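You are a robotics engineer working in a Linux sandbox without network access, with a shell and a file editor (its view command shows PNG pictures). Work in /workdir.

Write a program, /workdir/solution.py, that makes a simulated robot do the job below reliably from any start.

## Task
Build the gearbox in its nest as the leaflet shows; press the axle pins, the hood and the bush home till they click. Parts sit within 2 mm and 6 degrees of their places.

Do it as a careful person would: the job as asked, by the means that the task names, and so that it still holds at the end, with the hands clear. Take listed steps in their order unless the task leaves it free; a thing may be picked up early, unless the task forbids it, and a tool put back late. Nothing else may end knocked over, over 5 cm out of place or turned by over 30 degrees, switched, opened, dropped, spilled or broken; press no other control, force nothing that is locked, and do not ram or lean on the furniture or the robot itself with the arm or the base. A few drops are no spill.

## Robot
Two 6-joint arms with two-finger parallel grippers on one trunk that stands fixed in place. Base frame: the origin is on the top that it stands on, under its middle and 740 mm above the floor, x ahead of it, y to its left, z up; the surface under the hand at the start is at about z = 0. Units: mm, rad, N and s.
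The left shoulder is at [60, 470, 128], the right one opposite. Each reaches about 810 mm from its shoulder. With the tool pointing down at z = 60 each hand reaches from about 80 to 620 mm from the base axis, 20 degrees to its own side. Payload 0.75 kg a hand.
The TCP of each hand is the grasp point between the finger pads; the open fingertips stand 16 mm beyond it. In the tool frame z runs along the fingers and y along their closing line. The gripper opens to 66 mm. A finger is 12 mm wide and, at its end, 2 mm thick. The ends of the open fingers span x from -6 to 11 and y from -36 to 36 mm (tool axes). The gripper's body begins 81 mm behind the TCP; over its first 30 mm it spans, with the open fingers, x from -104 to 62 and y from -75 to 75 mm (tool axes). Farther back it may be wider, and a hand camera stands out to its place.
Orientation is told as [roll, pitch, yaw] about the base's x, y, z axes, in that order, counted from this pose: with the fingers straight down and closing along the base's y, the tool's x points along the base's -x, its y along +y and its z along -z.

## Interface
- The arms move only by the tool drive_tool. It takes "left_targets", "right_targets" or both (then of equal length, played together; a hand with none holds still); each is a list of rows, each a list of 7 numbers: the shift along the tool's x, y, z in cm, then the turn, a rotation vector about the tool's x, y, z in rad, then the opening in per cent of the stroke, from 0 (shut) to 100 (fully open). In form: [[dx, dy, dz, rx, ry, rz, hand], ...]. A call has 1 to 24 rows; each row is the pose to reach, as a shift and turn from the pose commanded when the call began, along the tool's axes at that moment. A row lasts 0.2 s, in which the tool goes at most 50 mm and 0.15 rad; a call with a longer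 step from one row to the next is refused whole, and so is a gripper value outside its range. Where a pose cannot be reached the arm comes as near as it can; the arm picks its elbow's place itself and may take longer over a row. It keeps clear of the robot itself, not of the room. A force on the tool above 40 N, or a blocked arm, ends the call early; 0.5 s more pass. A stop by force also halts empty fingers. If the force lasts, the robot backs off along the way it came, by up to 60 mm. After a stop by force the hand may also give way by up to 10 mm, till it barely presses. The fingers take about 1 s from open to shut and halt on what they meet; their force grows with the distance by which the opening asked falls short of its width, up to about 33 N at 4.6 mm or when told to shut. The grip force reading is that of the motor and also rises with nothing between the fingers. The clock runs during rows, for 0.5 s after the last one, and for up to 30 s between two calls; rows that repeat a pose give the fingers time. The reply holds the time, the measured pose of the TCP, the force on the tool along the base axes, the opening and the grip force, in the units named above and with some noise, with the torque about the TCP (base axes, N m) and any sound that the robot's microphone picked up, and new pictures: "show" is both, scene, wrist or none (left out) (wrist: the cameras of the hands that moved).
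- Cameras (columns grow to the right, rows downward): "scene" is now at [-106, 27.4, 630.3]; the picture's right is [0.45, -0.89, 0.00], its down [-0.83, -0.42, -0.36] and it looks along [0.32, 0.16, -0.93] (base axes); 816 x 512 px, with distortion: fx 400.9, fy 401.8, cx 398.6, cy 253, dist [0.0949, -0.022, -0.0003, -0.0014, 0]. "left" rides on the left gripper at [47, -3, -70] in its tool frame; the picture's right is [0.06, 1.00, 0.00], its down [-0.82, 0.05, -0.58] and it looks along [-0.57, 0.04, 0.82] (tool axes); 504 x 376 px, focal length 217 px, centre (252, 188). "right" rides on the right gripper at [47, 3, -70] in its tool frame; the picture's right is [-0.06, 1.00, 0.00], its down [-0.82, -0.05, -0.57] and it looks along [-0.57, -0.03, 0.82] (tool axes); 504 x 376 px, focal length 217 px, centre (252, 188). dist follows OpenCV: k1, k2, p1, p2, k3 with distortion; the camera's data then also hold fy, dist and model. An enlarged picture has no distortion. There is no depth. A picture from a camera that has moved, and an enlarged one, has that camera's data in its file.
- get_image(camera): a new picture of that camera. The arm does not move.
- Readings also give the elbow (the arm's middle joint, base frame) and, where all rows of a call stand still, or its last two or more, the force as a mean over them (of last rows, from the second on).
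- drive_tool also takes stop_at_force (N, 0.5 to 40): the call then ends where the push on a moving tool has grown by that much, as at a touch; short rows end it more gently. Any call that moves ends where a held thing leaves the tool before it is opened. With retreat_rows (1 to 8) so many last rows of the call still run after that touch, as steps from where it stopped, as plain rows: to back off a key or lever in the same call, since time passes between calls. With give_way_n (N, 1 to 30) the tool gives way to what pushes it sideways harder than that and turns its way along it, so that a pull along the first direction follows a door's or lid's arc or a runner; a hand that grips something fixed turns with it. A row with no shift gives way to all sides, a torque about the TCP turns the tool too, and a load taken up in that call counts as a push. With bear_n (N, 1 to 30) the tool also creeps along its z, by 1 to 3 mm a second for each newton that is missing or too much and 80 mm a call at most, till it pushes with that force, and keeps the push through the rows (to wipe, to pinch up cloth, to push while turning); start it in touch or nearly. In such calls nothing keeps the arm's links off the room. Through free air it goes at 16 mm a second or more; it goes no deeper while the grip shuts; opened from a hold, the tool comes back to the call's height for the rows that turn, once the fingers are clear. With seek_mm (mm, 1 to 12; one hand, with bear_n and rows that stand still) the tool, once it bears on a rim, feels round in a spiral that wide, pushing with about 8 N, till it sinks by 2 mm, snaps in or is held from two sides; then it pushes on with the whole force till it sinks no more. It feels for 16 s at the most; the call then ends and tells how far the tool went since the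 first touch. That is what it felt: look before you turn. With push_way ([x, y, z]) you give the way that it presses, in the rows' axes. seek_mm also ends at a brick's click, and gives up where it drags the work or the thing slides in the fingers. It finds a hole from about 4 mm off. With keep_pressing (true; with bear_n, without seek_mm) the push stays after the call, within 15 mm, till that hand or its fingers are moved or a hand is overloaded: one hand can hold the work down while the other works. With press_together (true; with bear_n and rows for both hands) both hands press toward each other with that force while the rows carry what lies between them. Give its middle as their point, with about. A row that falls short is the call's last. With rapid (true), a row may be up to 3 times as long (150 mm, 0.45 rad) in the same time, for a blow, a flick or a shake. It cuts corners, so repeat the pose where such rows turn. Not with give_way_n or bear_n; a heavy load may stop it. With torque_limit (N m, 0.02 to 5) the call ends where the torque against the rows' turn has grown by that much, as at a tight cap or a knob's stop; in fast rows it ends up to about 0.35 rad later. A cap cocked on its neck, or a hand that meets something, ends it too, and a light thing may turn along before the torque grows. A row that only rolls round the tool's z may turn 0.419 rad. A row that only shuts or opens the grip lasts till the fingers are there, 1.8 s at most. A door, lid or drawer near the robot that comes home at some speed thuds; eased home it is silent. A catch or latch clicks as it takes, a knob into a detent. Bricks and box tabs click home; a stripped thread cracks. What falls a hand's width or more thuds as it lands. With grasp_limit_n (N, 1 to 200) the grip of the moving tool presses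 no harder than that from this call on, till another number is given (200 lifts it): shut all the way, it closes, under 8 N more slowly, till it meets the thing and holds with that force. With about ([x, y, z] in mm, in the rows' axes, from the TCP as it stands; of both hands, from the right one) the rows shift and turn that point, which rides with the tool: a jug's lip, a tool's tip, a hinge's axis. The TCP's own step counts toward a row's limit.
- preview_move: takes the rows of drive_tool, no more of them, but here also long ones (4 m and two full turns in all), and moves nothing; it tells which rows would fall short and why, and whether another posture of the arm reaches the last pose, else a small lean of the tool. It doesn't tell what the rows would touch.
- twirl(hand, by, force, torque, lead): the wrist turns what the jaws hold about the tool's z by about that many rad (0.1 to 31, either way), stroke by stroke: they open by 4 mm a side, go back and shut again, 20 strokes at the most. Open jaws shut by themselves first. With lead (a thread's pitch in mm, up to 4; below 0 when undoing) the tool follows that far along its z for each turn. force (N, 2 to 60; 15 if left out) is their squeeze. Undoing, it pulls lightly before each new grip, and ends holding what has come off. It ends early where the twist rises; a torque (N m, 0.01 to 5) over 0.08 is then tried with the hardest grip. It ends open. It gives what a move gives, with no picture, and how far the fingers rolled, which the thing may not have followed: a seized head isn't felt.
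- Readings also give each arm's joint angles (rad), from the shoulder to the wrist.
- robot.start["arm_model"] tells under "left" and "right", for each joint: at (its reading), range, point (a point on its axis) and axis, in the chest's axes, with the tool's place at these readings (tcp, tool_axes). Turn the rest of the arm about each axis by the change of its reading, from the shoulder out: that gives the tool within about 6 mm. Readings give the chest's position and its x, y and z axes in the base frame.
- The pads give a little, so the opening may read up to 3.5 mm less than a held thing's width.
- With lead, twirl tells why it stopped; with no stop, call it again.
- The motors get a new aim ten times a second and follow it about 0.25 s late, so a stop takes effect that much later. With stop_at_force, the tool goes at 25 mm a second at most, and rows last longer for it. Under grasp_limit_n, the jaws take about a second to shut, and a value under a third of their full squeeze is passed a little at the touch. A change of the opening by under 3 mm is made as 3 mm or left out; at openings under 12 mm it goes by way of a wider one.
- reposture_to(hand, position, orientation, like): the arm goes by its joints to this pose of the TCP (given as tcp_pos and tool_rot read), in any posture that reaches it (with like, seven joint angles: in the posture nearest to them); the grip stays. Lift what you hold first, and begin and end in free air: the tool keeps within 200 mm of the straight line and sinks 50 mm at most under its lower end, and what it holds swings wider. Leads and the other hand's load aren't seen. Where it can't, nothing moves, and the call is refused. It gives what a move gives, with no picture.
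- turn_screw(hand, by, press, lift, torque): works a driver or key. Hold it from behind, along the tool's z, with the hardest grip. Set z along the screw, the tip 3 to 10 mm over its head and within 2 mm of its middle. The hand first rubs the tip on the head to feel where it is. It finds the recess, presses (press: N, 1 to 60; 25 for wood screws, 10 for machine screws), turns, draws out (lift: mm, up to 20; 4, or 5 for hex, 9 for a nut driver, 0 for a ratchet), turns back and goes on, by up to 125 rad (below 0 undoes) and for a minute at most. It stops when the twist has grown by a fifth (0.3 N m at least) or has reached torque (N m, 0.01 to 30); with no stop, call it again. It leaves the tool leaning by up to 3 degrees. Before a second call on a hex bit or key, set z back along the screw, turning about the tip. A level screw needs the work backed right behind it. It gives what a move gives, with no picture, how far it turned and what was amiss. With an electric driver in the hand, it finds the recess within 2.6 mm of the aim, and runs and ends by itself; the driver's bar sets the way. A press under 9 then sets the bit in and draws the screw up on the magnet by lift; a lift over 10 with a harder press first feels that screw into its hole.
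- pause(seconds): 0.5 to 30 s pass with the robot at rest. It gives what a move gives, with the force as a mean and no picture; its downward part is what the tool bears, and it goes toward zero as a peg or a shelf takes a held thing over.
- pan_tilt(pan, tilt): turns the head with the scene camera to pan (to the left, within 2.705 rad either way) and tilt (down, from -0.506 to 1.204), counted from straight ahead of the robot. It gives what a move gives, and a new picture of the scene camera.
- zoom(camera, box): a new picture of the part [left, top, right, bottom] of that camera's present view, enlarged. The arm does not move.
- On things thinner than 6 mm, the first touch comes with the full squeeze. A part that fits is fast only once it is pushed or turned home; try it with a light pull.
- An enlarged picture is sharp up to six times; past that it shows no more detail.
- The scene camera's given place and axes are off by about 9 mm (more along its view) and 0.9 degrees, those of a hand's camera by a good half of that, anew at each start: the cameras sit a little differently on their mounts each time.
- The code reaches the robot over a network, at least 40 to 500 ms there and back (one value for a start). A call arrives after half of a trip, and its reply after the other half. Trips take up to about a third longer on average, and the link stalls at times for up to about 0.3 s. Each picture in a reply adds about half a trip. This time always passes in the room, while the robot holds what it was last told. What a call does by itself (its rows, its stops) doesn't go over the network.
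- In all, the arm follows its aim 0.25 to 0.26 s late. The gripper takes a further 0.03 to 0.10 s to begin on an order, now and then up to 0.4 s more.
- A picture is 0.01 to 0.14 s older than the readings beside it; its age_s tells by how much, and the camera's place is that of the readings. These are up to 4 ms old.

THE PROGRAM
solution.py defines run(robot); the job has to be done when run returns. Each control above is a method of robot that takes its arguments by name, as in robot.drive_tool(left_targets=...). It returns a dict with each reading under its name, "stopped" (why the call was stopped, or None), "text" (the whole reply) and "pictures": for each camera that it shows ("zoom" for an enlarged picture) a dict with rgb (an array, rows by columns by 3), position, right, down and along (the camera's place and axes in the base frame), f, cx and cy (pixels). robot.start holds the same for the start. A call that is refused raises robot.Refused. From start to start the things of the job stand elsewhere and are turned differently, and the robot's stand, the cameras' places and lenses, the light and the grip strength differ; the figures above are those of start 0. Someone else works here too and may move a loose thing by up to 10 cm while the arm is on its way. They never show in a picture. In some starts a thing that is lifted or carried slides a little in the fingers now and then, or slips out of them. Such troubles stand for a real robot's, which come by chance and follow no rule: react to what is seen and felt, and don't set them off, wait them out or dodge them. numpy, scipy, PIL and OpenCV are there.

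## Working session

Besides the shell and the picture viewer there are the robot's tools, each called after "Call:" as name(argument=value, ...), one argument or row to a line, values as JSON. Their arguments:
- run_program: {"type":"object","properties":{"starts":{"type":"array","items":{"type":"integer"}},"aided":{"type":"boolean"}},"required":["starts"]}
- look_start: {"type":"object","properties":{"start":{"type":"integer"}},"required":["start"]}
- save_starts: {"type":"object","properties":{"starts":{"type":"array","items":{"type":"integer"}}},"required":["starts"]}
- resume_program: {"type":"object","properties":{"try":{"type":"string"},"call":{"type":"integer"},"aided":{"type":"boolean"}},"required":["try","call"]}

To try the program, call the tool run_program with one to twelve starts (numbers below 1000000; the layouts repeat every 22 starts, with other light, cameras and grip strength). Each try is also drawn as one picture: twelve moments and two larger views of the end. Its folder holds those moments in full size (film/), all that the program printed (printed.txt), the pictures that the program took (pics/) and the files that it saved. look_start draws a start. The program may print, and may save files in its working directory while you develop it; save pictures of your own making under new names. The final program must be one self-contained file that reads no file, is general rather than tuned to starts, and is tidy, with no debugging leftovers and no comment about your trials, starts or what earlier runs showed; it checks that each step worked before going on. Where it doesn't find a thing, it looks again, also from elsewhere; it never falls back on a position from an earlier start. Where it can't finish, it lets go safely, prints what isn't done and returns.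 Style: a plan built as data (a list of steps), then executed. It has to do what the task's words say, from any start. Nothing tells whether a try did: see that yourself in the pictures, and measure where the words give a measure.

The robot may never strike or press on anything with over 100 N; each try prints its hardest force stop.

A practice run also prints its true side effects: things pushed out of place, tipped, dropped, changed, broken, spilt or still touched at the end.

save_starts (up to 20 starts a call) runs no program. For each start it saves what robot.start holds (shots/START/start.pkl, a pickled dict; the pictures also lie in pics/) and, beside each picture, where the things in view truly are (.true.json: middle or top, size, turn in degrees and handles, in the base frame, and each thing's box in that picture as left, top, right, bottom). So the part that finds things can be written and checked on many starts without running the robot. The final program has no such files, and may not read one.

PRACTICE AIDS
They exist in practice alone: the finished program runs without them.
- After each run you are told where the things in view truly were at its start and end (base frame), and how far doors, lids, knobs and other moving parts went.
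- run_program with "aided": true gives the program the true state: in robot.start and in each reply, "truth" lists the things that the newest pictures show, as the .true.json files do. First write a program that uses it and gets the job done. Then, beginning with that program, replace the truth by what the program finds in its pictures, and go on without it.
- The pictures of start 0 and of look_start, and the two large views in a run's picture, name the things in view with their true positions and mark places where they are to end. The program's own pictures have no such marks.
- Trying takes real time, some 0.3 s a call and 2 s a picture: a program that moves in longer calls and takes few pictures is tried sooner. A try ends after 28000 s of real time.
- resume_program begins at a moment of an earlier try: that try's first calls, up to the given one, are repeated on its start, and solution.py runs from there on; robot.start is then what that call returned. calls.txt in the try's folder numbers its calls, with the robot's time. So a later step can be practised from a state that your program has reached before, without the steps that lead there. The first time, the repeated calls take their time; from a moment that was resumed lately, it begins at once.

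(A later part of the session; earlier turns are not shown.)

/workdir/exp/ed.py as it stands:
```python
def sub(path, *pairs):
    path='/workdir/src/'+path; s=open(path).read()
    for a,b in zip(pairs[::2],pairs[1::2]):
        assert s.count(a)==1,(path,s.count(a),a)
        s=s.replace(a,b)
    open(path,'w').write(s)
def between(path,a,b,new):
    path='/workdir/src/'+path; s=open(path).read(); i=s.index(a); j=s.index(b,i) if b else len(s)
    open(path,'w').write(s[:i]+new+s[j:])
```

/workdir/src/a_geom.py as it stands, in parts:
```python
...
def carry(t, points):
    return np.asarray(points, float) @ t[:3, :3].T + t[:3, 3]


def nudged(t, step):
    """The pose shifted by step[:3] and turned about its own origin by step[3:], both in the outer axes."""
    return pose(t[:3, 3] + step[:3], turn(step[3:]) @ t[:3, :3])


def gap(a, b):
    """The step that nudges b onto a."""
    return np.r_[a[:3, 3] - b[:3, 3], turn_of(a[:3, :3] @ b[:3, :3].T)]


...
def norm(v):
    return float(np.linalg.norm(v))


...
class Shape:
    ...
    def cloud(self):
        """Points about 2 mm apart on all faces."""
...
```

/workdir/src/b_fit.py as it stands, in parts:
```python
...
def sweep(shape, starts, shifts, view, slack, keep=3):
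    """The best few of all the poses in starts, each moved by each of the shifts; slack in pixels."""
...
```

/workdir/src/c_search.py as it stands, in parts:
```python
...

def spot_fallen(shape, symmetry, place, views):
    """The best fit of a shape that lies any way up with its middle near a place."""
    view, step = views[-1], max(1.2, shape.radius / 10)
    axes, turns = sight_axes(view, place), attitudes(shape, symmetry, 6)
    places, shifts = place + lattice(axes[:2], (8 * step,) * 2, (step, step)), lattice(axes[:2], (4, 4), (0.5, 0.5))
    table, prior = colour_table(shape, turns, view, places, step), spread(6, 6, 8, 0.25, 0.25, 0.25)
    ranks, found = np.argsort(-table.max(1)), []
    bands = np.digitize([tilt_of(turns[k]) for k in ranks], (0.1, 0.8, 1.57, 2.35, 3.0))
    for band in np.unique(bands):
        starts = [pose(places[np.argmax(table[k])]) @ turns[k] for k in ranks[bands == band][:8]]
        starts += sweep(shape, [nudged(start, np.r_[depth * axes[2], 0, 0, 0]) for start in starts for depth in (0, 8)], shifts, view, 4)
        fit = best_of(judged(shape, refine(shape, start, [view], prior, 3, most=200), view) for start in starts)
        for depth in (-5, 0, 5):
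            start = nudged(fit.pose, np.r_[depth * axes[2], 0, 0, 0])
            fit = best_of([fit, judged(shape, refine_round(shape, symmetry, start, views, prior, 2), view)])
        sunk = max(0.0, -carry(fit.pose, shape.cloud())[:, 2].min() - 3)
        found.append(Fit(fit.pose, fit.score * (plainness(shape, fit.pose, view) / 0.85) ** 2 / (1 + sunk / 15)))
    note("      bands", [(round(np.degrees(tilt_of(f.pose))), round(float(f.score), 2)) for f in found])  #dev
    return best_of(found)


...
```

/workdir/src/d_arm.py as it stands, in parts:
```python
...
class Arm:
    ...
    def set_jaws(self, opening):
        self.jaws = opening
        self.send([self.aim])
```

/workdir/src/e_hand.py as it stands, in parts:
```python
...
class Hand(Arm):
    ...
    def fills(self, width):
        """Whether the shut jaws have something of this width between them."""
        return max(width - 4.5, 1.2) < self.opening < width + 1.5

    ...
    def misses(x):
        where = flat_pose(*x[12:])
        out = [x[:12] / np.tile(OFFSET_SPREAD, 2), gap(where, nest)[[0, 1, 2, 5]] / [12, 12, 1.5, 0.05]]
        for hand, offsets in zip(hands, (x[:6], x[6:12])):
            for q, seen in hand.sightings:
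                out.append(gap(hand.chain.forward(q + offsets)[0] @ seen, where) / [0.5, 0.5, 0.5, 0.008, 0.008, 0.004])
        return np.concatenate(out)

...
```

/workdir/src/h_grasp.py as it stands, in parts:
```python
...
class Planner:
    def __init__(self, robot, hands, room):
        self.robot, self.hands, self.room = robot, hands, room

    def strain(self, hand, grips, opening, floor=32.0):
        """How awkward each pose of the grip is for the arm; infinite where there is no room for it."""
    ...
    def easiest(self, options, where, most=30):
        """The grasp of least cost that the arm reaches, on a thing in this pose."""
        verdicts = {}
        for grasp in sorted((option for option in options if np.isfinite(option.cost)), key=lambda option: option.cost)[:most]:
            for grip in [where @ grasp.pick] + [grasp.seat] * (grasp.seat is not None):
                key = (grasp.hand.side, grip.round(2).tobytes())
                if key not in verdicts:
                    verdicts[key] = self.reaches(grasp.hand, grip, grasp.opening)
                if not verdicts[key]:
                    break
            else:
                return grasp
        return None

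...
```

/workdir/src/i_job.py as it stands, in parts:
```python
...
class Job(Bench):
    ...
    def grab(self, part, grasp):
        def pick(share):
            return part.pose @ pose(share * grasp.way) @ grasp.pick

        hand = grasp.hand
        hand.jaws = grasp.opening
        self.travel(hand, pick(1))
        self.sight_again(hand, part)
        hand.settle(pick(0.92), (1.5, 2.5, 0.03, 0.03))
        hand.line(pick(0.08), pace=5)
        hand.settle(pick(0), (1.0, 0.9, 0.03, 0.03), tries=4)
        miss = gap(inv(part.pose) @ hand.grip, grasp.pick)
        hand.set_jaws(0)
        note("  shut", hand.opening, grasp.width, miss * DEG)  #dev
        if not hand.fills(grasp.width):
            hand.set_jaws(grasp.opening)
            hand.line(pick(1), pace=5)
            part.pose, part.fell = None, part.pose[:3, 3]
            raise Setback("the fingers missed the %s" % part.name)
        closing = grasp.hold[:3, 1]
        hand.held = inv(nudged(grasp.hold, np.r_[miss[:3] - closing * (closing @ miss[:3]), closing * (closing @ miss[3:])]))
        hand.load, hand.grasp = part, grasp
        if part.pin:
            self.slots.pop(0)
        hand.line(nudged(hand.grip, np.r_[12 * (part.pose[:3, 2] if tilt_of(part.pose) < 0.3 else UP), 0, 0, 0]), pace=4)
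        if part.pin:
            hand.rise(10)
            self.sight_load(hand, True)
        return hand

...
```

```bash
cd /workdir && cat src/d_arm.py src/e_hand.py
```

```text
# ---------------------------------------------------------------- the arms

STROKE = 66.0
TCP_TO_TIP = pose((2.5, 0, 16))
JOINTS = [0, 1, 3, 4, 5, 6]
BASE, SHOULDER, WRIST = 0, 1, 4
JOINT_SETS = [np.flatnonzero([(n >> j) & 1 for j in range(6)]) for n in range(1, 64)]
PLAY = np.array([3.4, 22.0, 9.0, 2.4, 4.2, 2.2]) * 1e-3
SAG = np.array([0.0, -7.0, 0.0, 8.0, 0.0, -4.0]) * 1e-3
JITTER = np.array([1.0, 2.0, 4.0, 2.2, 3.0, 3.0]) * 1e-3
STIFFNESS = np.array([90.0, 150.0, 200.0, 130.0, 60.0, 20.0]) * 1e3


class Setback(Exception):
    """A step did not work out; it may be tried again."""


def steps(start, goal, pace):
    """Poses along a straight line, at most pace mm apart."""
    step = gap(goal, start)
    count = int(max(norm(step[:3]) / pace, norm(step[3:]) / 0.12)) + 1
    return [nudged(start, step * k / count) for k in range(1, count + 1)]


class Ear:
    """Counts the catches that are heard to take, and those heard to let go."""

    def __init__(self):
        self.clicks = self.pops = 0

    def hear(self, reply):
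        heard = str(reply.get("heard"))
        self.clicks += heard.count("snap") + heard.count("click")
        self.pops += heard.count("pop")


class Chain:
    """Kinematics of one arm, from the joint angles to the grip frame."""

    def __init__(self, model, chest):
        self.rest = np.array(model["at"])[JOINTS]
        self.range = np.array(model["range"])[JOINTS]
        self.points = np.array(model["point"])[JOINTS] + chest
        self.axes = unit(np.array(model["axis"])[JOINTS])
        tool = Rotation.from_matrix(np.array(model["tool_axes"]).T).as_matrix()
        self.end = pose(np.array(model["tcp"]) + chest, tool) @ TCP_TO_TIP

    def forward(self, q):
        rot, shift = np.eye(3), np.zeros(3)
        axes, points = np.zeros((6, 3)), np.zeros((6, 3))
        for j in range(6):
            axes[j], points[j] = rot @ self.axes[j], rot @ self.points[j] + shift
            rot = rot @ turn(self.axes[j] * (q[j] - self.rest[j]))
            shift = points[j] - rot @ self.points[j]
        end = pose(shift, rot) @ self.end
        return end, np.vstack([np.cross(axes, end[:3, 3] - points).T, axes.T])

    def solve(self, target, q):
        """Joint angles near q for a pose, or None."""
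        scale = np.array([1, 1, 1, 200, 200, 200.0])
        for _ in range(25):
            end, jac = self.forward(q)
            miss = gap(target, end) * scale
            if np.abs(miss).max() < 0.005:
                return q
            jac = jac * scale[:, None]
            step = np.linalg.solve(jac.T @ jac + np.eye(6) * 4, jac.T @ miss)
            q = q + step * min(1.0, 0.4 / np.abs(step).max())
        return None


class Arm:
    """One arm, steered in joint space against the play that friction gives each joint."""

    def __init__(self, robot, side, ear):
        self.robot, self.side, self.ear = robot, side, ear
        self.chain = Chain(robot.start["arm_model"][side], np.array(robot.start["chest position"]))
        self.offsets, self.bias = np.zeros(6), np.zeros(6)
        self.jaws = STROKE
        self.take(robot.start)
        self.aim = self.q.copy()
        self.play = PLAY.copy()
        self.doubt = np.tile(np.diag([0.01 ** 2, 0.002 ** 2]), (6, 1, 1))

    def take(self, reply):
        self.reply = reply
        tool = Rotation.from_euler("xyz", reply[self.side + "_tool_rot"]).as_matrix() @ TOOL_DOWN
        self.q = np.array(reply[self.side + "_joint angles"])[JOINTS]
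        self.told = pose(reply[self.side + "_tcp_pos"], tool) @ TCP_TO_TIP
        self.sense(pose(self.told[:3, 3] + self.bias[:3] + tool @ self.bias[3:], tool))
        self.opening = float(reply[self.side + "_opening"])
        self.force = np.array(reply[self.side + "_wrist_force"], float)
        self.ear.hear(reply)

    def sense(self, read):
        solved = self.chain.solve(read, self.q)
        self.q = self.q if solved is None else solved

    @property
    def grip(self):
        """Where the grip frame truly is, as far as the calibration tells."""
        return self.chain.forward(self.q + self.offsets)[0]

    def angles_along(self, poses, margin=0.0):
        """Readings that put the grip at each pose in turn, each joint by a margin inside its range."""
        q, out = self.q + self.offsets, []
        low, high = np.minimum(self.chain.range[:, 0] + margin, self.q - 0.01), np.maximum(self.chain.range[:, 1] - margin, self.q + 0.01)
        for target in poses:
            q = self.chain.solve(target, q)
            if q is None or np.any(q - self.offsets < low) or np.any(q - self.offsets > high):
                raise Setback("the %s hand cannot reach there" % self.side)
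            out.append(q - self.offsets)
        return out

    def rows_for(self, aims, opening):
        back, rows, last = inv(self.chain.forward(self.aim)[0] @ inv(TCP_TO_TIP)), [], np.zeros(3)
        for aim in aims:
            tool = back @ self.chain.forward(aim)[0] @ inv(TCP_TO_TIP)
            short = turn_of(tool[:3, :3])
            last = min(short, short - 2 * math.pi * unit(short), key=lambda way: norm(way - last))
            rows.append([float(v) for v in np.r_[tool[:3, 3] / 10, last, 100 * min(opening / STROKE, 1)]])
        return {self.side + "_targets": rows}

    def send(self, aims):
        """Plays joint aims as rows; returns whether all of them ran."""
        fine, last = [], self.aim
        for aim in aims:
            step = gap(self.chain.forward(aim)[0], self.chain.forward(last)[0])
            parts = int(max(norm(step[:3]) / 44, norm(step[3:]) / 0.14, np.abs(aim - last).max() / 0.2)) + 1
            fine += [last + (aim - last) * k / parts for k in range(1, parts + 1)]
            last = aim
        for first in range(0, len(fine), 20):
            batch = fine[first:first + 20]
            reply = self.robot.drive_tool(**self.rows_for(batch, self.jaws))
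            self.take(reply)
            self.doubt[:, 0, 0] += np.square(0.01 * np.abs(batch[-1] - self.aim).max() + 0.0004)
            short = re.search(r"out of reach.*?row (\d+).*?short by ([\d.]+)", reply["text"])
            if reply["stopped"]:
                self.aim = self.q.copy()
            elif short:
                before, last = ([self.aim] + batch)[int(short[1]) - 1:int(short[1]) + 1]
                step = norm(gap(self.chain.forward(last)[0], self.chain.forward(before)[0])[:3])
                self.aim = last + (before - last) * min(float(short[2]) / (step + 0.1), 1)
            else:
                self.aim = batch[-1]
                continue
            self.doubt[:] = np.diag([0.012 ** 2, 0.002 ** 2])
            return False
        return True

    def leading(self, path):
        """Aims that lead the joints along a path of readings, each ahead of it by the joint's play."""
        aims, side, mark = [], np.zeros(6), self.q.copy()
        for q in path:
            moved = np.abs(q - mark) > 0.0003
            side = np.where(moved, np.sign(q - mark), side)
            mark = np.where(moved, q, mark)
            aims.append(q + SAG + self.play * side)
        return aims, side

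    def follow(self, path, keep=()):
        """Runs along a path and comes to rest, learning the joints' sag and play; joints in keep hold their aims."""
        aims, side = self.leading(path)
        before, kept = self.q, np.isin(np.arange(6), keep)
        if not self.send([np.where(kept, self.aim, aim) for aim in aims + aims[-1:] + [path[-1] + SAG]]):
            return False
        for j in np.flatnonzero(~kept):
            way = side[j] or np.sign(self.q[j] - before[j]) * (abs(self.q[j] - before[j]) > 0.005)
            if way:
                seen = np.array([1.0, way])
                gain = self.doubt[j] @ seen / (seen @ self.doubt[j] @ seen + JITTER[j] ** 2)
                surprise = np.clip(path[-1][j] - self.q[j] + self.play[j] * (side[j] - way), -0.03, 0.03)
                self.aim[j] -= gain[0] * surprise
                self.play[j] = np.clip(self.play[j] + gain[1] * surprise, 0.4 * PLAY[j], 2.0 * PLAY[j])
                self.doubt[j] -= np.outer(gain, seen @ self.doubt[j])
                self.doubt[j] += np.diag([0.0003 ** 2, 0.0001 ** 2])
        return True

    def line(self, target, pace=30.0):
        """A straight move of the grip; pace in mm a row."""
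        return self.follow(self.angles_along(steps(self.grip, target, pace)))

    def rise(self, height, pace=12.0):
        goal = raised(self.grip, height)
        for _ in range(3):
            try:
                self.line(goal, pace)
            except Setback:
                self.sink(self.grip[2, 3] - goal[2, 3])
            if self.grip[2, 3] > goal[2, 3] - 7:
                return

    def levers(self, point=np.zeros(3)):
        """How a point that rides with the grip moves with each joint."""
        end, jac = self.chain.forward(self.q + self.offsets)
        jac[:3] += np.cross(jac[3:].T, end[:3, :3] @ point).T
        return jac

    def miss(self, target, point, above=0.0):
        """The step onto the shoulder's arc through a pose, so high above that pose; with its change by joint."""
        jac, shear = self.levers(point), np.eye(6)
        shear[[0, 1, 3, 4], 2] = -jac[[0, 1, 3, 4], SHOULDER] / jac[2, SHOULDER]
        return shear @ gap(target @ pose(point), self.grip @ pose(point)) + above * np.eye(6)[2], shear @ jac

    def trim(self, miss, jac, within, keep):
        """One correction by as few joints as will do."""
        scale = 1 / np.array(within)[[0, 0, 1, 2, 2, 3]]
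        miss, jac = miss * scale, jac * scale[:, None]
        jolt = np.square(jac * JITTER).sum(0)
        best, least = None, np.inf
        for joints in JOINT_SETS:
            step = np.linalg.lstsq(jac[:, joints], miss, rcond=None)[0]
            cost = np.square(miss - jac[:, joints] @ step).sum() + 0.5 * jolt[joints].sum()
            if cost < least and not np.isin(joints, keep).any():
                best, least = (joints, step), cost
        q = self.q.copy()
        q[best[0]] += 0.85 * best[1]
        return self.follow([q], keep)

    def settle(self, target, within, point=np.zeros(3), above=0.0, tries=6, keep=()):
        """Trims till a point that rides with the grip is within (across, upward, tilt, yaw) of its place."""
        for left in range(tries, -1, -1):
            miss, jac = self.miss(target, point, above)
            note("      settle", miss * DEG, *keep[:1])  #dev
            if all(np.array([norm(miss[:2]), abs(miss[2]), norm(miss[3:5]), abs(miss[5])]) < within):
                return True
            if not left or not self.trim(miss, jac, within, keep):
                return False

    def steer(self, target, within, point=np.zeros(3)):
        """Trims sideways only, by the base and the wrist's pitch."""
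        return self.settle(target, (within, 50, 1, 1), point, tries=4, keep=(1, 2, 3, 5))

    def close_in(self, target, point):
        """Steers, and creeps down, in turn, till a point that rides with the grip is just above its place."""
        for _ in range(5):
            self.steer(target, 0.35, point)
            height = -self.miss(target, point)[0][2]
            if height < 2.7:
                return
            self.creep(min(2.2, height - 1.8))

    def sink(self, depth):
        """Goes down, or up, by the shoulder alone, which strays least; what is in the way is only touched lightly."""
        step = -depth / self.levers()[2, SHOULDER] * np.eye(6)[SHOULDER]
        rows = int(abs(depth) / 2.5) + 1
        aims = self.leading([self.q + step * k / rows for k in range(1, rows + 1)])[0]
        return self.send(aims + aims[-1:])

    def creep(self, depth, plumb=False):
        """Moves the shoulder's aim on downward; with plumb, the wrist's pitch makes up for the arc."""
        jac, aim = self.levers(), self.aim.copy()
        step = -depth / jac[2, SHOULDER]
        aim[SHOULDER] = max(aim[SHOULDER], (self.q + SAG + 0.8 * self.play)[SHOULDER]) + step
        if plumb:
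            bend = -0.8 * step * (jac[:2, SHOULDER] @ jac[:2, WRIST]) / (jac[:2, WRIST] @ jac[:2, WRIST])
            aim[[BASE, WRIST]] = (self.q + SAG)[[BASE, WRIST]] + [0, bend + 0.6 * self.play[WRIST] * np.sign(bend)]
        return self.send([(self.aim + aim) / 2, aim, aim])

    def creep_to(self, level, slack, plumb=False):
        """Creeps down till the grip is at a level, or has fallen short by slack mm against something."""
        short = 0.0
        while self.grip[2, 3] > level + 0.5 and short < slack:
            before = self.grip[2, 3]
            step = min(3.5, before - level)
            if not self.creep(step, plumb):
                return
            short = max(0.0, short + step - (before - self.grip[2, 3]))
            note("      creep", step, before - self.grip[2, 3], self.grip[:2, 3])  #dev

    def wiggle(self, radius):
        """Circles sideways about the present aim, by the base and the wrist's pitch."""
        joints, aims = [BASE, WRIST], []
        swing = radius / np.linalg.norm(self.levers()[:2, joints], axis=0) + PLAY[joints]
        for a in np.arange(12) * math.pi / 6:
            aims.append(self.aim.copy())
            aims[-1][joints] += swing * [math.sin(a), math.sin(3 * a)]
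        return self.send(aims + [self.aim])

    def press(self, force):
        """Adds the joint deflections that push down with a force, and leaves the push on."""
        bend = -force * self.levers()[2] / STIFFNESS
        last = self.q + SAG + bend + self.play * np.sign(bend) * (np.abs(bend) > self.play / 2)
        return self.send([self.aim + (last - self.aim) * min(k / 4, 1) for k in range(1, 7)])

    def relax(self):
        return self.send([self.q + SAG])

    def set_jaws(self, opening):
        self.jaws = opening
        self.send([self.aim])


# ---------------------------------------------------------------- hands with their cameras

OFFSET_SPREAD = np.array([0.03, 0.02, 0.02, 0.06, 0.04, 0.04])


def downward(place, yaw):
    """The grip's pose with the fingers straight down and its camera looking along yaw."""
    return pose(place, turn((0, 0, yaw)) @ TOOL_DOWN)


def pitched(grip, pitch):
    return grip @ pose(rot=turn((0, pitch, 0)))


def in_axes(t, *sigmas):
    """Information of errors that are independent along and about the axes of a pose."""
    rot = np.kron(np.eye(2), t[:3, :3])
    return rot @ spread(*sigmas) @ rot.T


class Hand(Arm):
    def __init__(self, robot, side, ear):
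        super().__init__(robot, side, ear)
        self.sign = 1 if side == "left" else -1
        self.base = np.array([60.0, 470.0 * self.sign])
        self.home = downward((300, 300 * self.sign, 200), -0.6 * self.sign)
        self.load = self.held = self.grasp = None
        self.sightings = []
        view = View(robot.start["pictures"][side])
        self.nominal = self.mount = inv(self.told) @ view.read
        self.pairs = [(0.2 * np.eye(6), np.zeros(6))]
        view.frame = self.mount
        fingers, home = finger_shape(self.opening), np.eye(4)
        guesses = sweep(fingers, [home], lattice(np.eye(3), (19.5, 19.5, 19.5), (1.5, 1.5, 1.5)), view, 3)
        fit = best_of(refine(fingers, g, [view], spread(9, 9, 9, 0.01, 0.01, 0.01), anchor=home) for g in guesses)
        self.mount = inv(fit.pose) @ self.mount
        self.whole, self.gain = view, balance(view)

    def send(self, aims):
        done = super().send(aims)
        if self.load is not None and not self.fills(self.grasp.width):
            part, where = self.load, self.grip @ self.held
            self.load, part.pose, part.fell = None, None, where[:3, 3]
            raise Setback("the %s slipped out of the fingers" % part.name)
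        return done

    def fills(self, width):
        """Whether the shut jaws have something of this width between them."""
        return max(width - 4.5, 1.2) < self.opening < width + 1.5

    def burden(self):
        """Points that bound what the hand holds, in the grip frame."""
        return np.zeros((0, 3)) if self.load is None else carry(self.held, self.load.outline())

    def look(self, point=None, span=None):
        """A picture from the hand: all of it, or enlarged to show span mm round a point."""
        if point is None:
            reply = self.robot.get_image(camera=self.side)
        else:
            whole = self.whole
            whole.frame = self.grip @ self.mount
            pixel, depth = whole.project(point)
            size = np.array([whole.width, whole.height])
            box = np.round(size * np.clip(span * whole.f / depth / whole.height, 1 / 6, 1))
            corner = np.round(np.clip(pixel - box / 2, 0, size - box))
            reply = self.robot.zoom(camera=self.side, box=[int(v) for v in np.r_[corner, corner + box]])
        view = View(reply["pictures"][self.side if point is None else "zoom"])
        self.ear.hear(reply)
        self.reconcile(view.read @ inv(self.nominal))
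        self.gain = balance(view) if self.gain is None else self.gain
        view.grip, view.q, view.gain = self.grip, self.q, self.gain
        view.frame = view.grip @ self.mount
        view.covers = [(MAST, np.eye(4))]
        view.cover(finger_shape(self.opening + 0.6, 70), view.grip)
        return view

    def reconcile(self, read):
        """Takes the pose that came with a picture, and learns how far the readings of the TCP lie off such poses."""
        self.pairs.append((np.c_[np.eye(3), read[:3, :3]], read[:3, 3] - self.told[:3, 3]))
        self.bias = np.linalg.lstsq(*(np.concatenate(column) for column in zip(*self.pairs)), rcond=None)[0]
        self.sense(read)

    def looks(self, point, span):
        return [self.look(), self.look(point, span)]


def calibrate(hands, nest):
    """Fits each arm's joint offsets, and the nest's pose, to all sightings of the nest."""

    def misses(x):
        where = flat_pose(*x[12:])
        out = [x[:12] / np.tile(OFFSET_SPREAD, 2), gap(where, nest)[[0, 1, 2, 5]] / [12, 12, 1.5, 0.05]]
        for hand, offsets in zip(hands, (x[:6], x[6:12])):
            for q, seen in hand.sightings:
                out.append(gap(hand.chain.forward(q + offsets)[0] @ seen, where) / [0.5, 0.5, 0.5, 0.008, 0.008, 0.004])
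        return np.concatenate(out)

    start = np.r_[hands[0].offsets, hands[1].offsets, nest[:3, 3], yaw_of(nest)]
    x = least_squares(misses, start, loss="soft_l1", f_scale=2.0, x_scale="jac").x
    hands[0].offsets, hands[1].offsets = x[:6], x[6:12]
    return flat_pose(*x[12:])
```

```bash
cd /workdir && cat > /tmp/p.py <<'EOF'
from ed import *
sub('c_search.py','''        starts += sweep(shape, [nudged(start, np.r_[depth * axes[2], 0, 0, 0]) for start in starts for depth in (0, 8)], shifts, view, 4)
''','''        starts += sweep(shape, [landed(shape, start, axes[2], height) for start in starts for height in (0, 8)], shifts, view, 4)
''','''def spot_fallen(''','''def landed(shape, where, way, height):
    """A pose shifted along a way till the shape's lowest point is at a height."""
    return nudged(where, np.r_[way * (height - carry(where, shape.cloud())[:, 2].min()) / way[2], 0, 0, 0])


def spot_fallen(''')
EOF
./r /tmp/p.py; ./build exp/devlog.py; git -C /workdir status >/dev/null 2>&1 || echo nogit; timeout 560 ./r exp/fallen.py
```

```text
nogit
0 red gear [[-4.0, -4.0], [-4.0, -21.0], [0.0, 13.0]] fit 0.14 [124.  47.  20.] tilt 96 true None t 0.4 7.1
1 motor [[6.0, 6.0], [-12.0, -12.0], [31.0, 25.0]] fit 0.34 [214.  16.  10.] tilt 90 true None t 2.7 19.1
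2 output gear [[-5.0, 0.0], [0.0, -21.0], [16.0, 5.0]] fit 0.64 [85. 92. 19.] tilt 40 true None t 0.9 7.4
3 bush [[0.0, 0.0], [13.0, 7.0], [0.0, 13.0]] fit 0.32 [ 233. -168.    6.] tilt 179 true 180 t 0.5 4.5
4 motor [[0.0, 0.0], [-25.0, -6.0], [-37.0, -31.0]] fit 0.41 [206. -12.   8.] tilt 1 true 0 t 1.0 18.3
5 yellow gear [[4.0, 0.0]] fit 0.69 [152. 167.   4.] tilt 1 true 0 t 0.7 6.4
6 yellow gear [[0.0, -8.0], [-4.0, 8.0], [12.0, 4.0]] fit 0.66 [232.  35.   3.] tilt 1 true 0 t 0.2 5.1
7 output gear [[0.0, 0.0], [21.0, 5.0], [0.0, 21.0]] fit 0.62 [225. 114.   9.] tilt 1 true 0 t 0.4 6.5
8 motor [[6.0, 0.0]] fit 0.5 [ 279. -101.    8.] tilt 1 true 0 t 0.6 17.2
9 white gear [[4.0, 4.0], [-26.0, -41.0], [-26.0, -26.0]] fit 0.69 [205. 122.   5.] tilt 0 true 0 t 0.5 5.0
10 yellow gear [[0.0, 0.0], [16.0, 4.0], [4.0, 16.0]] fit 0.72 [261. 225.   9.] tilt 0 true 0 t 0.2 5.3
11 bush [[7.0, -3.0], [10.0, -17.0], [-3.0, -13.0]] fit 0.76 [ 231. -146.    6.] tilt 1 true 0 t 0.2 3.1
12 red gear [[-4.0, 0.0], [13.0, 0.0], [4.0, 17.0]] fit 1.02 [192. 215.   8.] tilt 180 true 180 t 0.2 5.4
13 red gear [[-4.0, 0.0], [13.0, 0.0]] fit 1.04 [236. -42.   3.] tilt 180 true 180 t 0.1 5.2
14 red gear [[0.0, 0.0], [13.0, 13.0], [-4.0, 17.0]] fit 1.03 [236. -17.   3.] tilt 180 true 180 t 0.1 5.2
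15 red gear [[0.0, 4.0], [0.0, -13.0], [17.0, 0.0]] fit 1.0 [237.   2.   3.] tilt 180 true 180 t 0.0 5.7
16 housing [[-18.0, 36.0]] fit 0.37 [  99. -101.   23.] tilt 9 true 10 t 12.5 299.4
17 yellow gear [[0.0, 0.0], [-4.0, -16.0], [-16.0, -4.0]] fit 1.06 [119. 135.   9.] tilt 179 true 180 t 0.3 4.4
18 white gear [[-33.0, -11.0], [-7.0, 4.0], [15.0, -41.0]] fit 0.28 [115. 123.  28.] tilt 63 true 22 t 0.3 4.8
19 yellow gear [[-4.0, 4.0], [-20.0, 4.0], [-4.0, 20.0]] fit 0.64 [265. 324.   8.] tilt 1 true 0 t 0.1 5.0
20 red gear [[-8.0, 8.0], [-4.0, -8.0], [8.0, 13.0]] fit 0.68 [160. 152.   4.] tilt 0 true 0 t 0.1 5.3
21 output gear [[-5.0, 11.0], [-11.0, -11.0], [-27.0, 5.0]] fit 0.75 [219.  97.   9.] tilt 0 true 0 t 0.3 6.5
22 motor [[-6.0, 0.0], [-31.0, -12.0], [-43.0, -37.0]] fit 0.57 [203. -17.   8.] tilt 1 true 0 t 0.9 20.3
23 driver board [[4.0, -9.0], [-9.0, 9.0], [-9.0, -22.0]] fit 0.69 [ 86. -81.  12.] tilt 7 true 7 t 1.6 6.3
24 white gear [[0.0, 0.0], [4.0, 15.0], [-11.0, 11.0]] fit 0.61 [249.  97.   4.] tilt 1 true 0 t 0.2 5.2
25 yellow gear [[0.0, 4.0], [16.0, 0.0], [4.0, -12.0]] fit 0.57 [246. 204.   9.] tilt 1 true 0 t 0.1 4.9
26 red gear [[0.0, 0.0], [4.0, 17.0]] fit 0.69 [260. 123.   4.] tilt 0 true 0 t 0.0 5.5
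27 output gear [[-11.0, 5.0], [5.0, -11.0], [11.0, 11.0]] fit 0.7 [ 61. 128.  10.] tilt 126 true 126 t 0.1 6.9
28 motor [[0.0, 0.0]] fit 0.53 [266. -90.   9.] tilt 1 true 0 t 0.7 18.1
29 driver board [[-4.0, -18.0], [-9.0, 0.0], [4.0, 18.0]] fit 0.38 [ 197. -151.   19.] tilt 121 true 0 t 0.6 5.5
31 bush [[0.0, 0.0], [-10.0, 10.0], [3.0, -13.0]] fit 0.71 [192.  11.   9.] tilt 31 true 31 t 0.2 3.0
```

```bash
cd /workdir && timeout 560 ./r exp/fallen.py 0 18 29 32 33 34 35 36 37 38 39 40 41 42 43 44 45
```

```text
0 red gear [[-4.0, -4.0], [-4.0, -21.0], [0.0, 13.0]] fit 0.14 [124.  47.  20.] tilt 96 true None t 0.4 7.4
18 white gear [[-33.0, -11.0], [-7.0, 4.0], [15.0, -41.0]] fit 0.28 [115. 123.  28.] tilt 63 true 22 t 0.5 5.5
29 driver board [[-4.0, -18.0], [-9.0, 0.0], [4.0, 18.0]] fit 0.38 [ 197. -151.   19.] tilt 121 true 0 t 1.5 6.0
32 motor [[0.0, 0.0], [25.0, 6.0]] fit 0.54 [255. -21.   6.] tilt 178 true 180 t 3.0 17.4
33 motor [[0.0, 0.0], [-18.0, -18.0]] fit 0.44 [269. -18.   8.] tilt 1 true 0 t 0.7 16.9
34 driver board [[-4.0, -4.0], [-27.0, 9.0], [0.0, 13.0]] fit 0.74 [206. -58.   6.] tilt 0 true 0 t 0.3 5.1
35 white gear [[0.0, 4.0], [-4.0, -11.0], [0.0, 19.0]] fit 1.08 [236.  59.   4.] tilt 180 true 180 t 0.2 5.2
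36 white gear [[0.0, 0.0], [4.0, -15.0], [15.0, -4.0]] fit 0.63 [250.  47.   4.] tilt 0 true 0 t 0.3 4.7
37 output gear [[0.0, 0.0], [5.0, -21.0]] fit 0.08 [272.  28.  16.] tilt 164 true 126 t 0.8 5.7
38 output gear [[0.0, 0.0], [-21.0, -5.0]] fit 0.78 [319.  44.   9.] tilt 0 true 0 t 0.5 5.7
39 bush [[0.0, 0.0], [27.0, 40.0], [0.0, 13.0]] fit 0.8 [241. -77.   6.] tilt 1 true 0 t 0.4 3.3
40 motor [[0.0, 0.0]] fit 0.16 [251. -39.  10.] tilt 86 true 90 t 0.5 17.2
41 bush [[0.0, 0.0], [10.0, -10.0], [13.0, 3.0]] fit 0.45 [224. -60.  11.] tilt 122 true 121 t 0.3 3.6
42 bush [[0.0, 0.0], [10.0, 10.0], [-3.0, 13.0]] fit 0.69 [243. -75.   4.] tilt 1 true 0 t 0.4 3.2
```

```bash
cd /workdir && grep -h "inspect output\|TRUTH output" runs/035*/out.txt | cut -c1-150; V=1 timeout 560 ./r exp/fallen.py 0 37 40 18 29
```

```text
  inspect output gear [278.47  25.28  12.  ] 0.29 [280.76  21.88   9.43] tilt 125.73 pic 96
   TRUTH output gear [280.0, 22.0, 11.0] tilt 126
  inspect output gear [279.04  21.42  12.  ] 0.71 [280.59  22.04   9.14] tilt 125.56 pic 118
   TRUTH output gear [280.0, 22.0, 11.0] tilt 126
  inspect output gear [321.36  46.72  12.  ] 0.8 [319.37  44.08   8.82] tilt 0.25 pic 122
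   TRUTH output gear [319.0, 44.0, 10.0] tilt 0
   TRUTH output gear [319.0, 44.0, 10.0] tilt 0
   TRUTH output bush [241.0, -78.0, 6.0] tilt 0
   TRUTH output bush [241.0, -78.0, 6.0] tilt 0
  inspect output gear [236.6  49.6  12. ] 0.75 [233.48  47.77   8.01] tilt 0.12 pic 279
   TRUTH output bush [222.0, -65.0, 14.0] tilt 121
   TRUTH output bush [222.0, -65.0, 14.0] tilt 121
   TRUTH output bush [222.0, -65.0, 14.0] tilt 121
   TRUTH output bush [242.0, -80.0, 6.0] tilt 0
   TRUTH output bush [242.0, -80.0, 6.0] tilt 0
      bands [(8, 0.04), (19, 0.07), (83, 0.12), (96, 0.14), (136, 0.07), (165, 0.06)]
0 red gear [[-4.0, -4.0], [-4.0, -21.0], [0.0, 13.0]] fit 0.14 [124.  47.  20.] tilt 96 true None t 0.7 6.6
      bands [(6, 0.15), (63, 0.09), (63, 0.28), (105, 0.21), (122, 0.17), (166, 0.11)]
18 white gear [[-33.0, -11.0], [-7.0, 4.0], [15.0, -41.0]] fit 0.28 [115. 123.  28.] tilt 63 true 22 t 0.4 5.3
      bands [(15, 0.2), (37, 0.21), (86, 0.23), (121, 0.38), (161, 0.34), (177, 0.28)]
29 driver board [[-4.0, -18.0], [-9.0, 0.0], [4.0, 18.0]] fit 0.38 [ 197. -151.   19.] tilt 121 true 0 t 1.6 5.9
      bands [(10, 0.06), (39, 0.06), (97, 0.06), (110, 0.05), (136, 0.06), (164, 0.08)]
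37 output gear [[0.0, 0.0], [5.0, -21.0]] fit 0.08 [272.  28.  16.] tilt 164 true 126 t 0.8 8.1
      bands [(10, 0.04), (28, 0.07), (86, 0.16), (87, 0.13), (147, 0.04), (159, 0.04)]
40 motor [[0.0, 0.0]] fit 0.16 [251. -39.  10.] tilt 86 true 90 t 2.3 18.1
```

View /workdir/v/a.png

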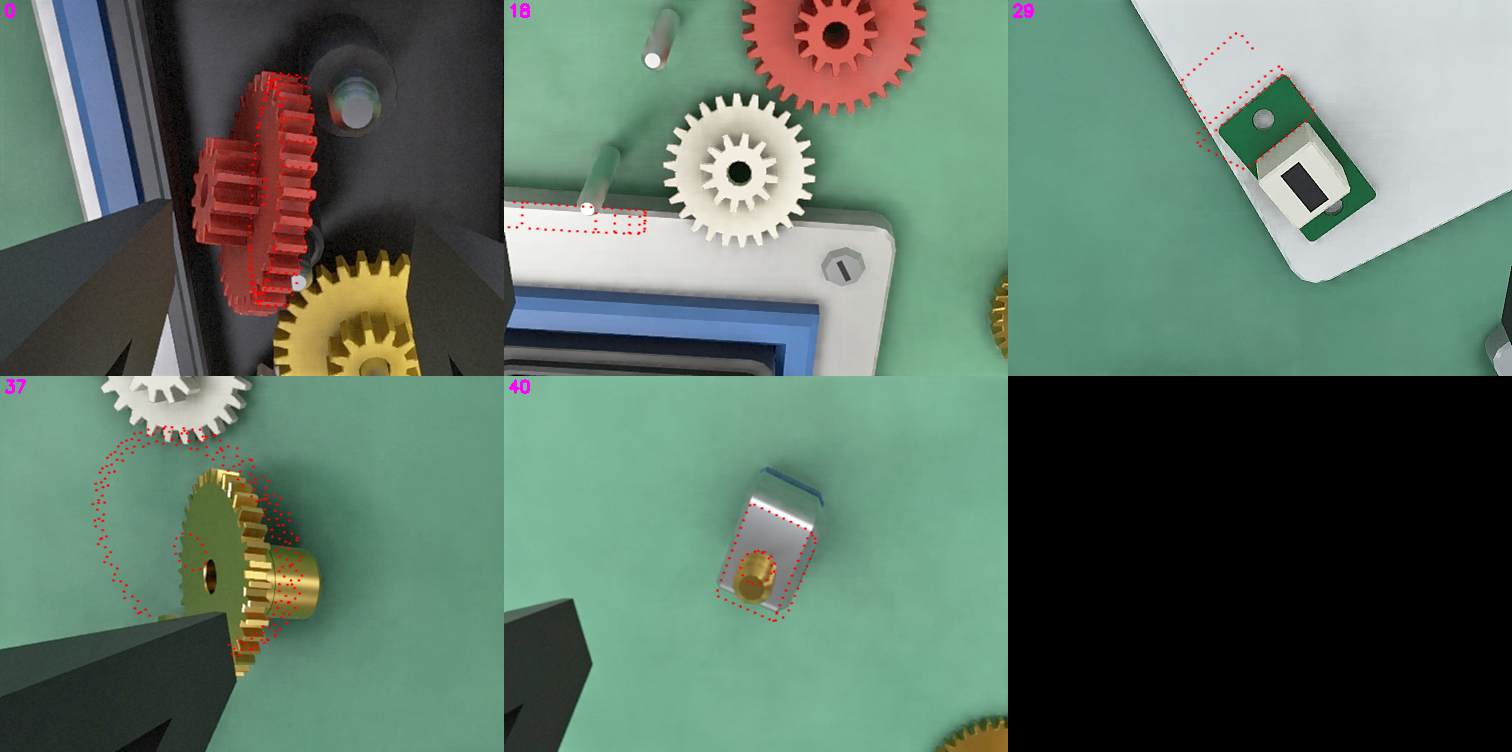

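```bash
cd /workdir && cat > /tmp/p.py <<'EOF'
from ed import *
sub('c_search.py','''        starts += sweep(shape, [landed(shape, start, axes[2], height) for start in starts for height in (0, 8)], shifts, view, 4)
''','''        starts += sweep(shape, [nudged(start, np.r_[depth * axes[2], 0, 0, 0]) for start in starts for depth in (0, 8)], shifts, view, 4)
''','''def landed(shape, where, way, height):
    """A pose shifted along a way till the shape's lowest point is at a height."""
    return nudged(where, np.r_[way * (height - carry(where, shape.cloud())[:, 2].min()) / way[2], 0, 0, 0])


def spot_fallen(''','def spot_fallen(')
sub('h_grasp.py','''        self.robot, self.hands, self.room = robot, hands, room
''','''        self.robot, self.hands, self.room = robot, hands, room
        self.misses = []
''','''        verdicts = {}
        for grasp in sorted(''','''        verdicts = {}
        for grasp, missed in itertools.product(options, self.misses):
            grasp.cost += 6 * (norm(gap(where @ grasp.pick, missed) / [10, 10, 10, 0.15, 0.15, 0.15]) < 1)
        for grasp in sorted(''')
sub('i_job.py','''        if not hand.fills(grasp.width):
            hand.set_jaws(grasp.opening)
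''','''        if not hand.fills(grasp.width):
            self.planner.misses.append(pick(0))
            hand.set_jaws(grasp.opening)
''')
EOF
./r /tmp/p.py; sed -n 1,30p src/a_geom.py
```

```text
import copy
import math
import re

import cv2
import numpy as np
from scipy.optimize import least_squares
from scipy.spatial import cKDTree
from scipy.spatial.transform import Rotation

# ---------------------------------------------------------------- rigid poses

UP = np.array([0.0, 0.0, 1.0])
TOOL_DOWN = np.diag([-1.0, 1.0, -1.0])


def turn(vector):
    return cv2.Rodrigues(np.asarray(vector, float).reshape(3, 1))[0]


def turn_of(matrix):
    return Rotation.from_matrix(matrix).as_rotvec()


def pose(place=(0, 0, 0), rot=None):
    out = np.eye(4)
    out[:3, 3] = place
    if rot is not None:
        out[:3, :3] = rot
    return out
```

```bash
cd /workdir && cat > /tmp/p.py <<'EOF'
from ed import *
sub('h_grasp.py','''        for grasp, missed in itertools.product(options, self.misses):
            grasp.cost += 6 * (norm(gap(where @ grasp.pick, missed) / [10, 10, 10, 0.15, 0.15, 0.15]) < 1)
''','''        for grasp in options:
            grasp.cost += 6 * sum(norm(gap(where @ grasp.pick, missed) / [10, 10, 10, 0.15, 0.15, 0.15]) < 1 for missed in self.misses)
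''')
EOF
./r /tmp/p.py; ./build exp/devlog.py; cat f; cat exp/devlog.py | head -80
```

```text
#!/bin/bash
grep -v "settle\|creep\|  plan\|search\|other\|  nest\|  asm\|  hover\|  sunk\|  down\|  press\|  res " /workdir/runs/$1/out.txt | cut -c1-${W:-190}


import pickle, time, json, traceback
LOG=[];PICS=[];FITS=[]
def strip(r):
    return {k:v for k,v in r.items() if k not in('pictures','truth','arm_model')}
_out=open('out.txt','w')
def say(*a):
    print(*[np.round(x,2) if isinstance(x,(np.ndarray,float)) else x for x in a],file=_out,flush=True)
note=say
np.set_printoptions(suppress=True,linewidth=200)
DEG=np.array([1,1,1,57.3,57.3,57.3])
_view_init=View.__init__
def _vi(s,picture):
    _view_init(s,picture); s.n=len(PICS)
    PICS.append(dict(file=f'p{s.n:03d}.jpg',meta={a:b for a,b in picture.items() if a!='rgb'},log=len(LOG)))
View.__init__=_vi
def note_view(v):
    cv2.imwrite(PICS[v.n]['file'],v.rgb[:,:,::-1],[cv2.IMWRITE_JPEG_QUALITY,97,cv2.IMWRITE_JPEG_SAMPLING_FACTOR,cv2.IMWRITE_JPEG_SAMPLING_FACTOR_444])
    PICS[v.n].update(frame=v.frame,gain=v.gain,grip=getattr(v,'grip',None),q=getattr(v,'q',None),pan=getattr(v,'pan',None))
_look=Hand.look
def _lk(s,*a):
    v=_look(s,*a); note_view(v); PICS[v.n].update(opening=s.opening,side=s.side); return v
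Hand.look=_lk
class Spy:
    def __init__(s,robot): s.robot=robot; s.start=robot.start; s.Refused=robot.Refused; s.n=0
    def __getattr__(s,name):
        f=getattr(s.robot,name)
        def call(**k):
            r=f(**k); s.n+=1; LOG.append(dict(call=name,args=k,r=strip(r)))
            if r.get('stopped') or r.get('heard') or 'out of reach' in r['text']: say('   !',s.n,name,str(r.get('stopped'))[:110],r.get('heard'),[l[:150] for l in r['text'].split('\n') if 'out of reach' in l])
            return r
        return call
def mark(tag,views,items):
    FITS.append(dict(tag=tag,views=[(v.n,v.frame.copy()) for v in views],items=[(n,T.copy()) for n,T in items]))
def save():
    pickle.dump(LOG,open('log.pkl','wb')); pickle.dump(PICS,open('pics.pkl','wb')); pickle.dump(FITS,open('fits.pkl','wb'))
_run=run
def run(robot):
    spy=Spy(robot)
    try: _run(spy)
    except BaseException: say(traceback.format_exc()); raise
    finally: say('== end call',spy.n,'cpu',time.process_time()); save()
```

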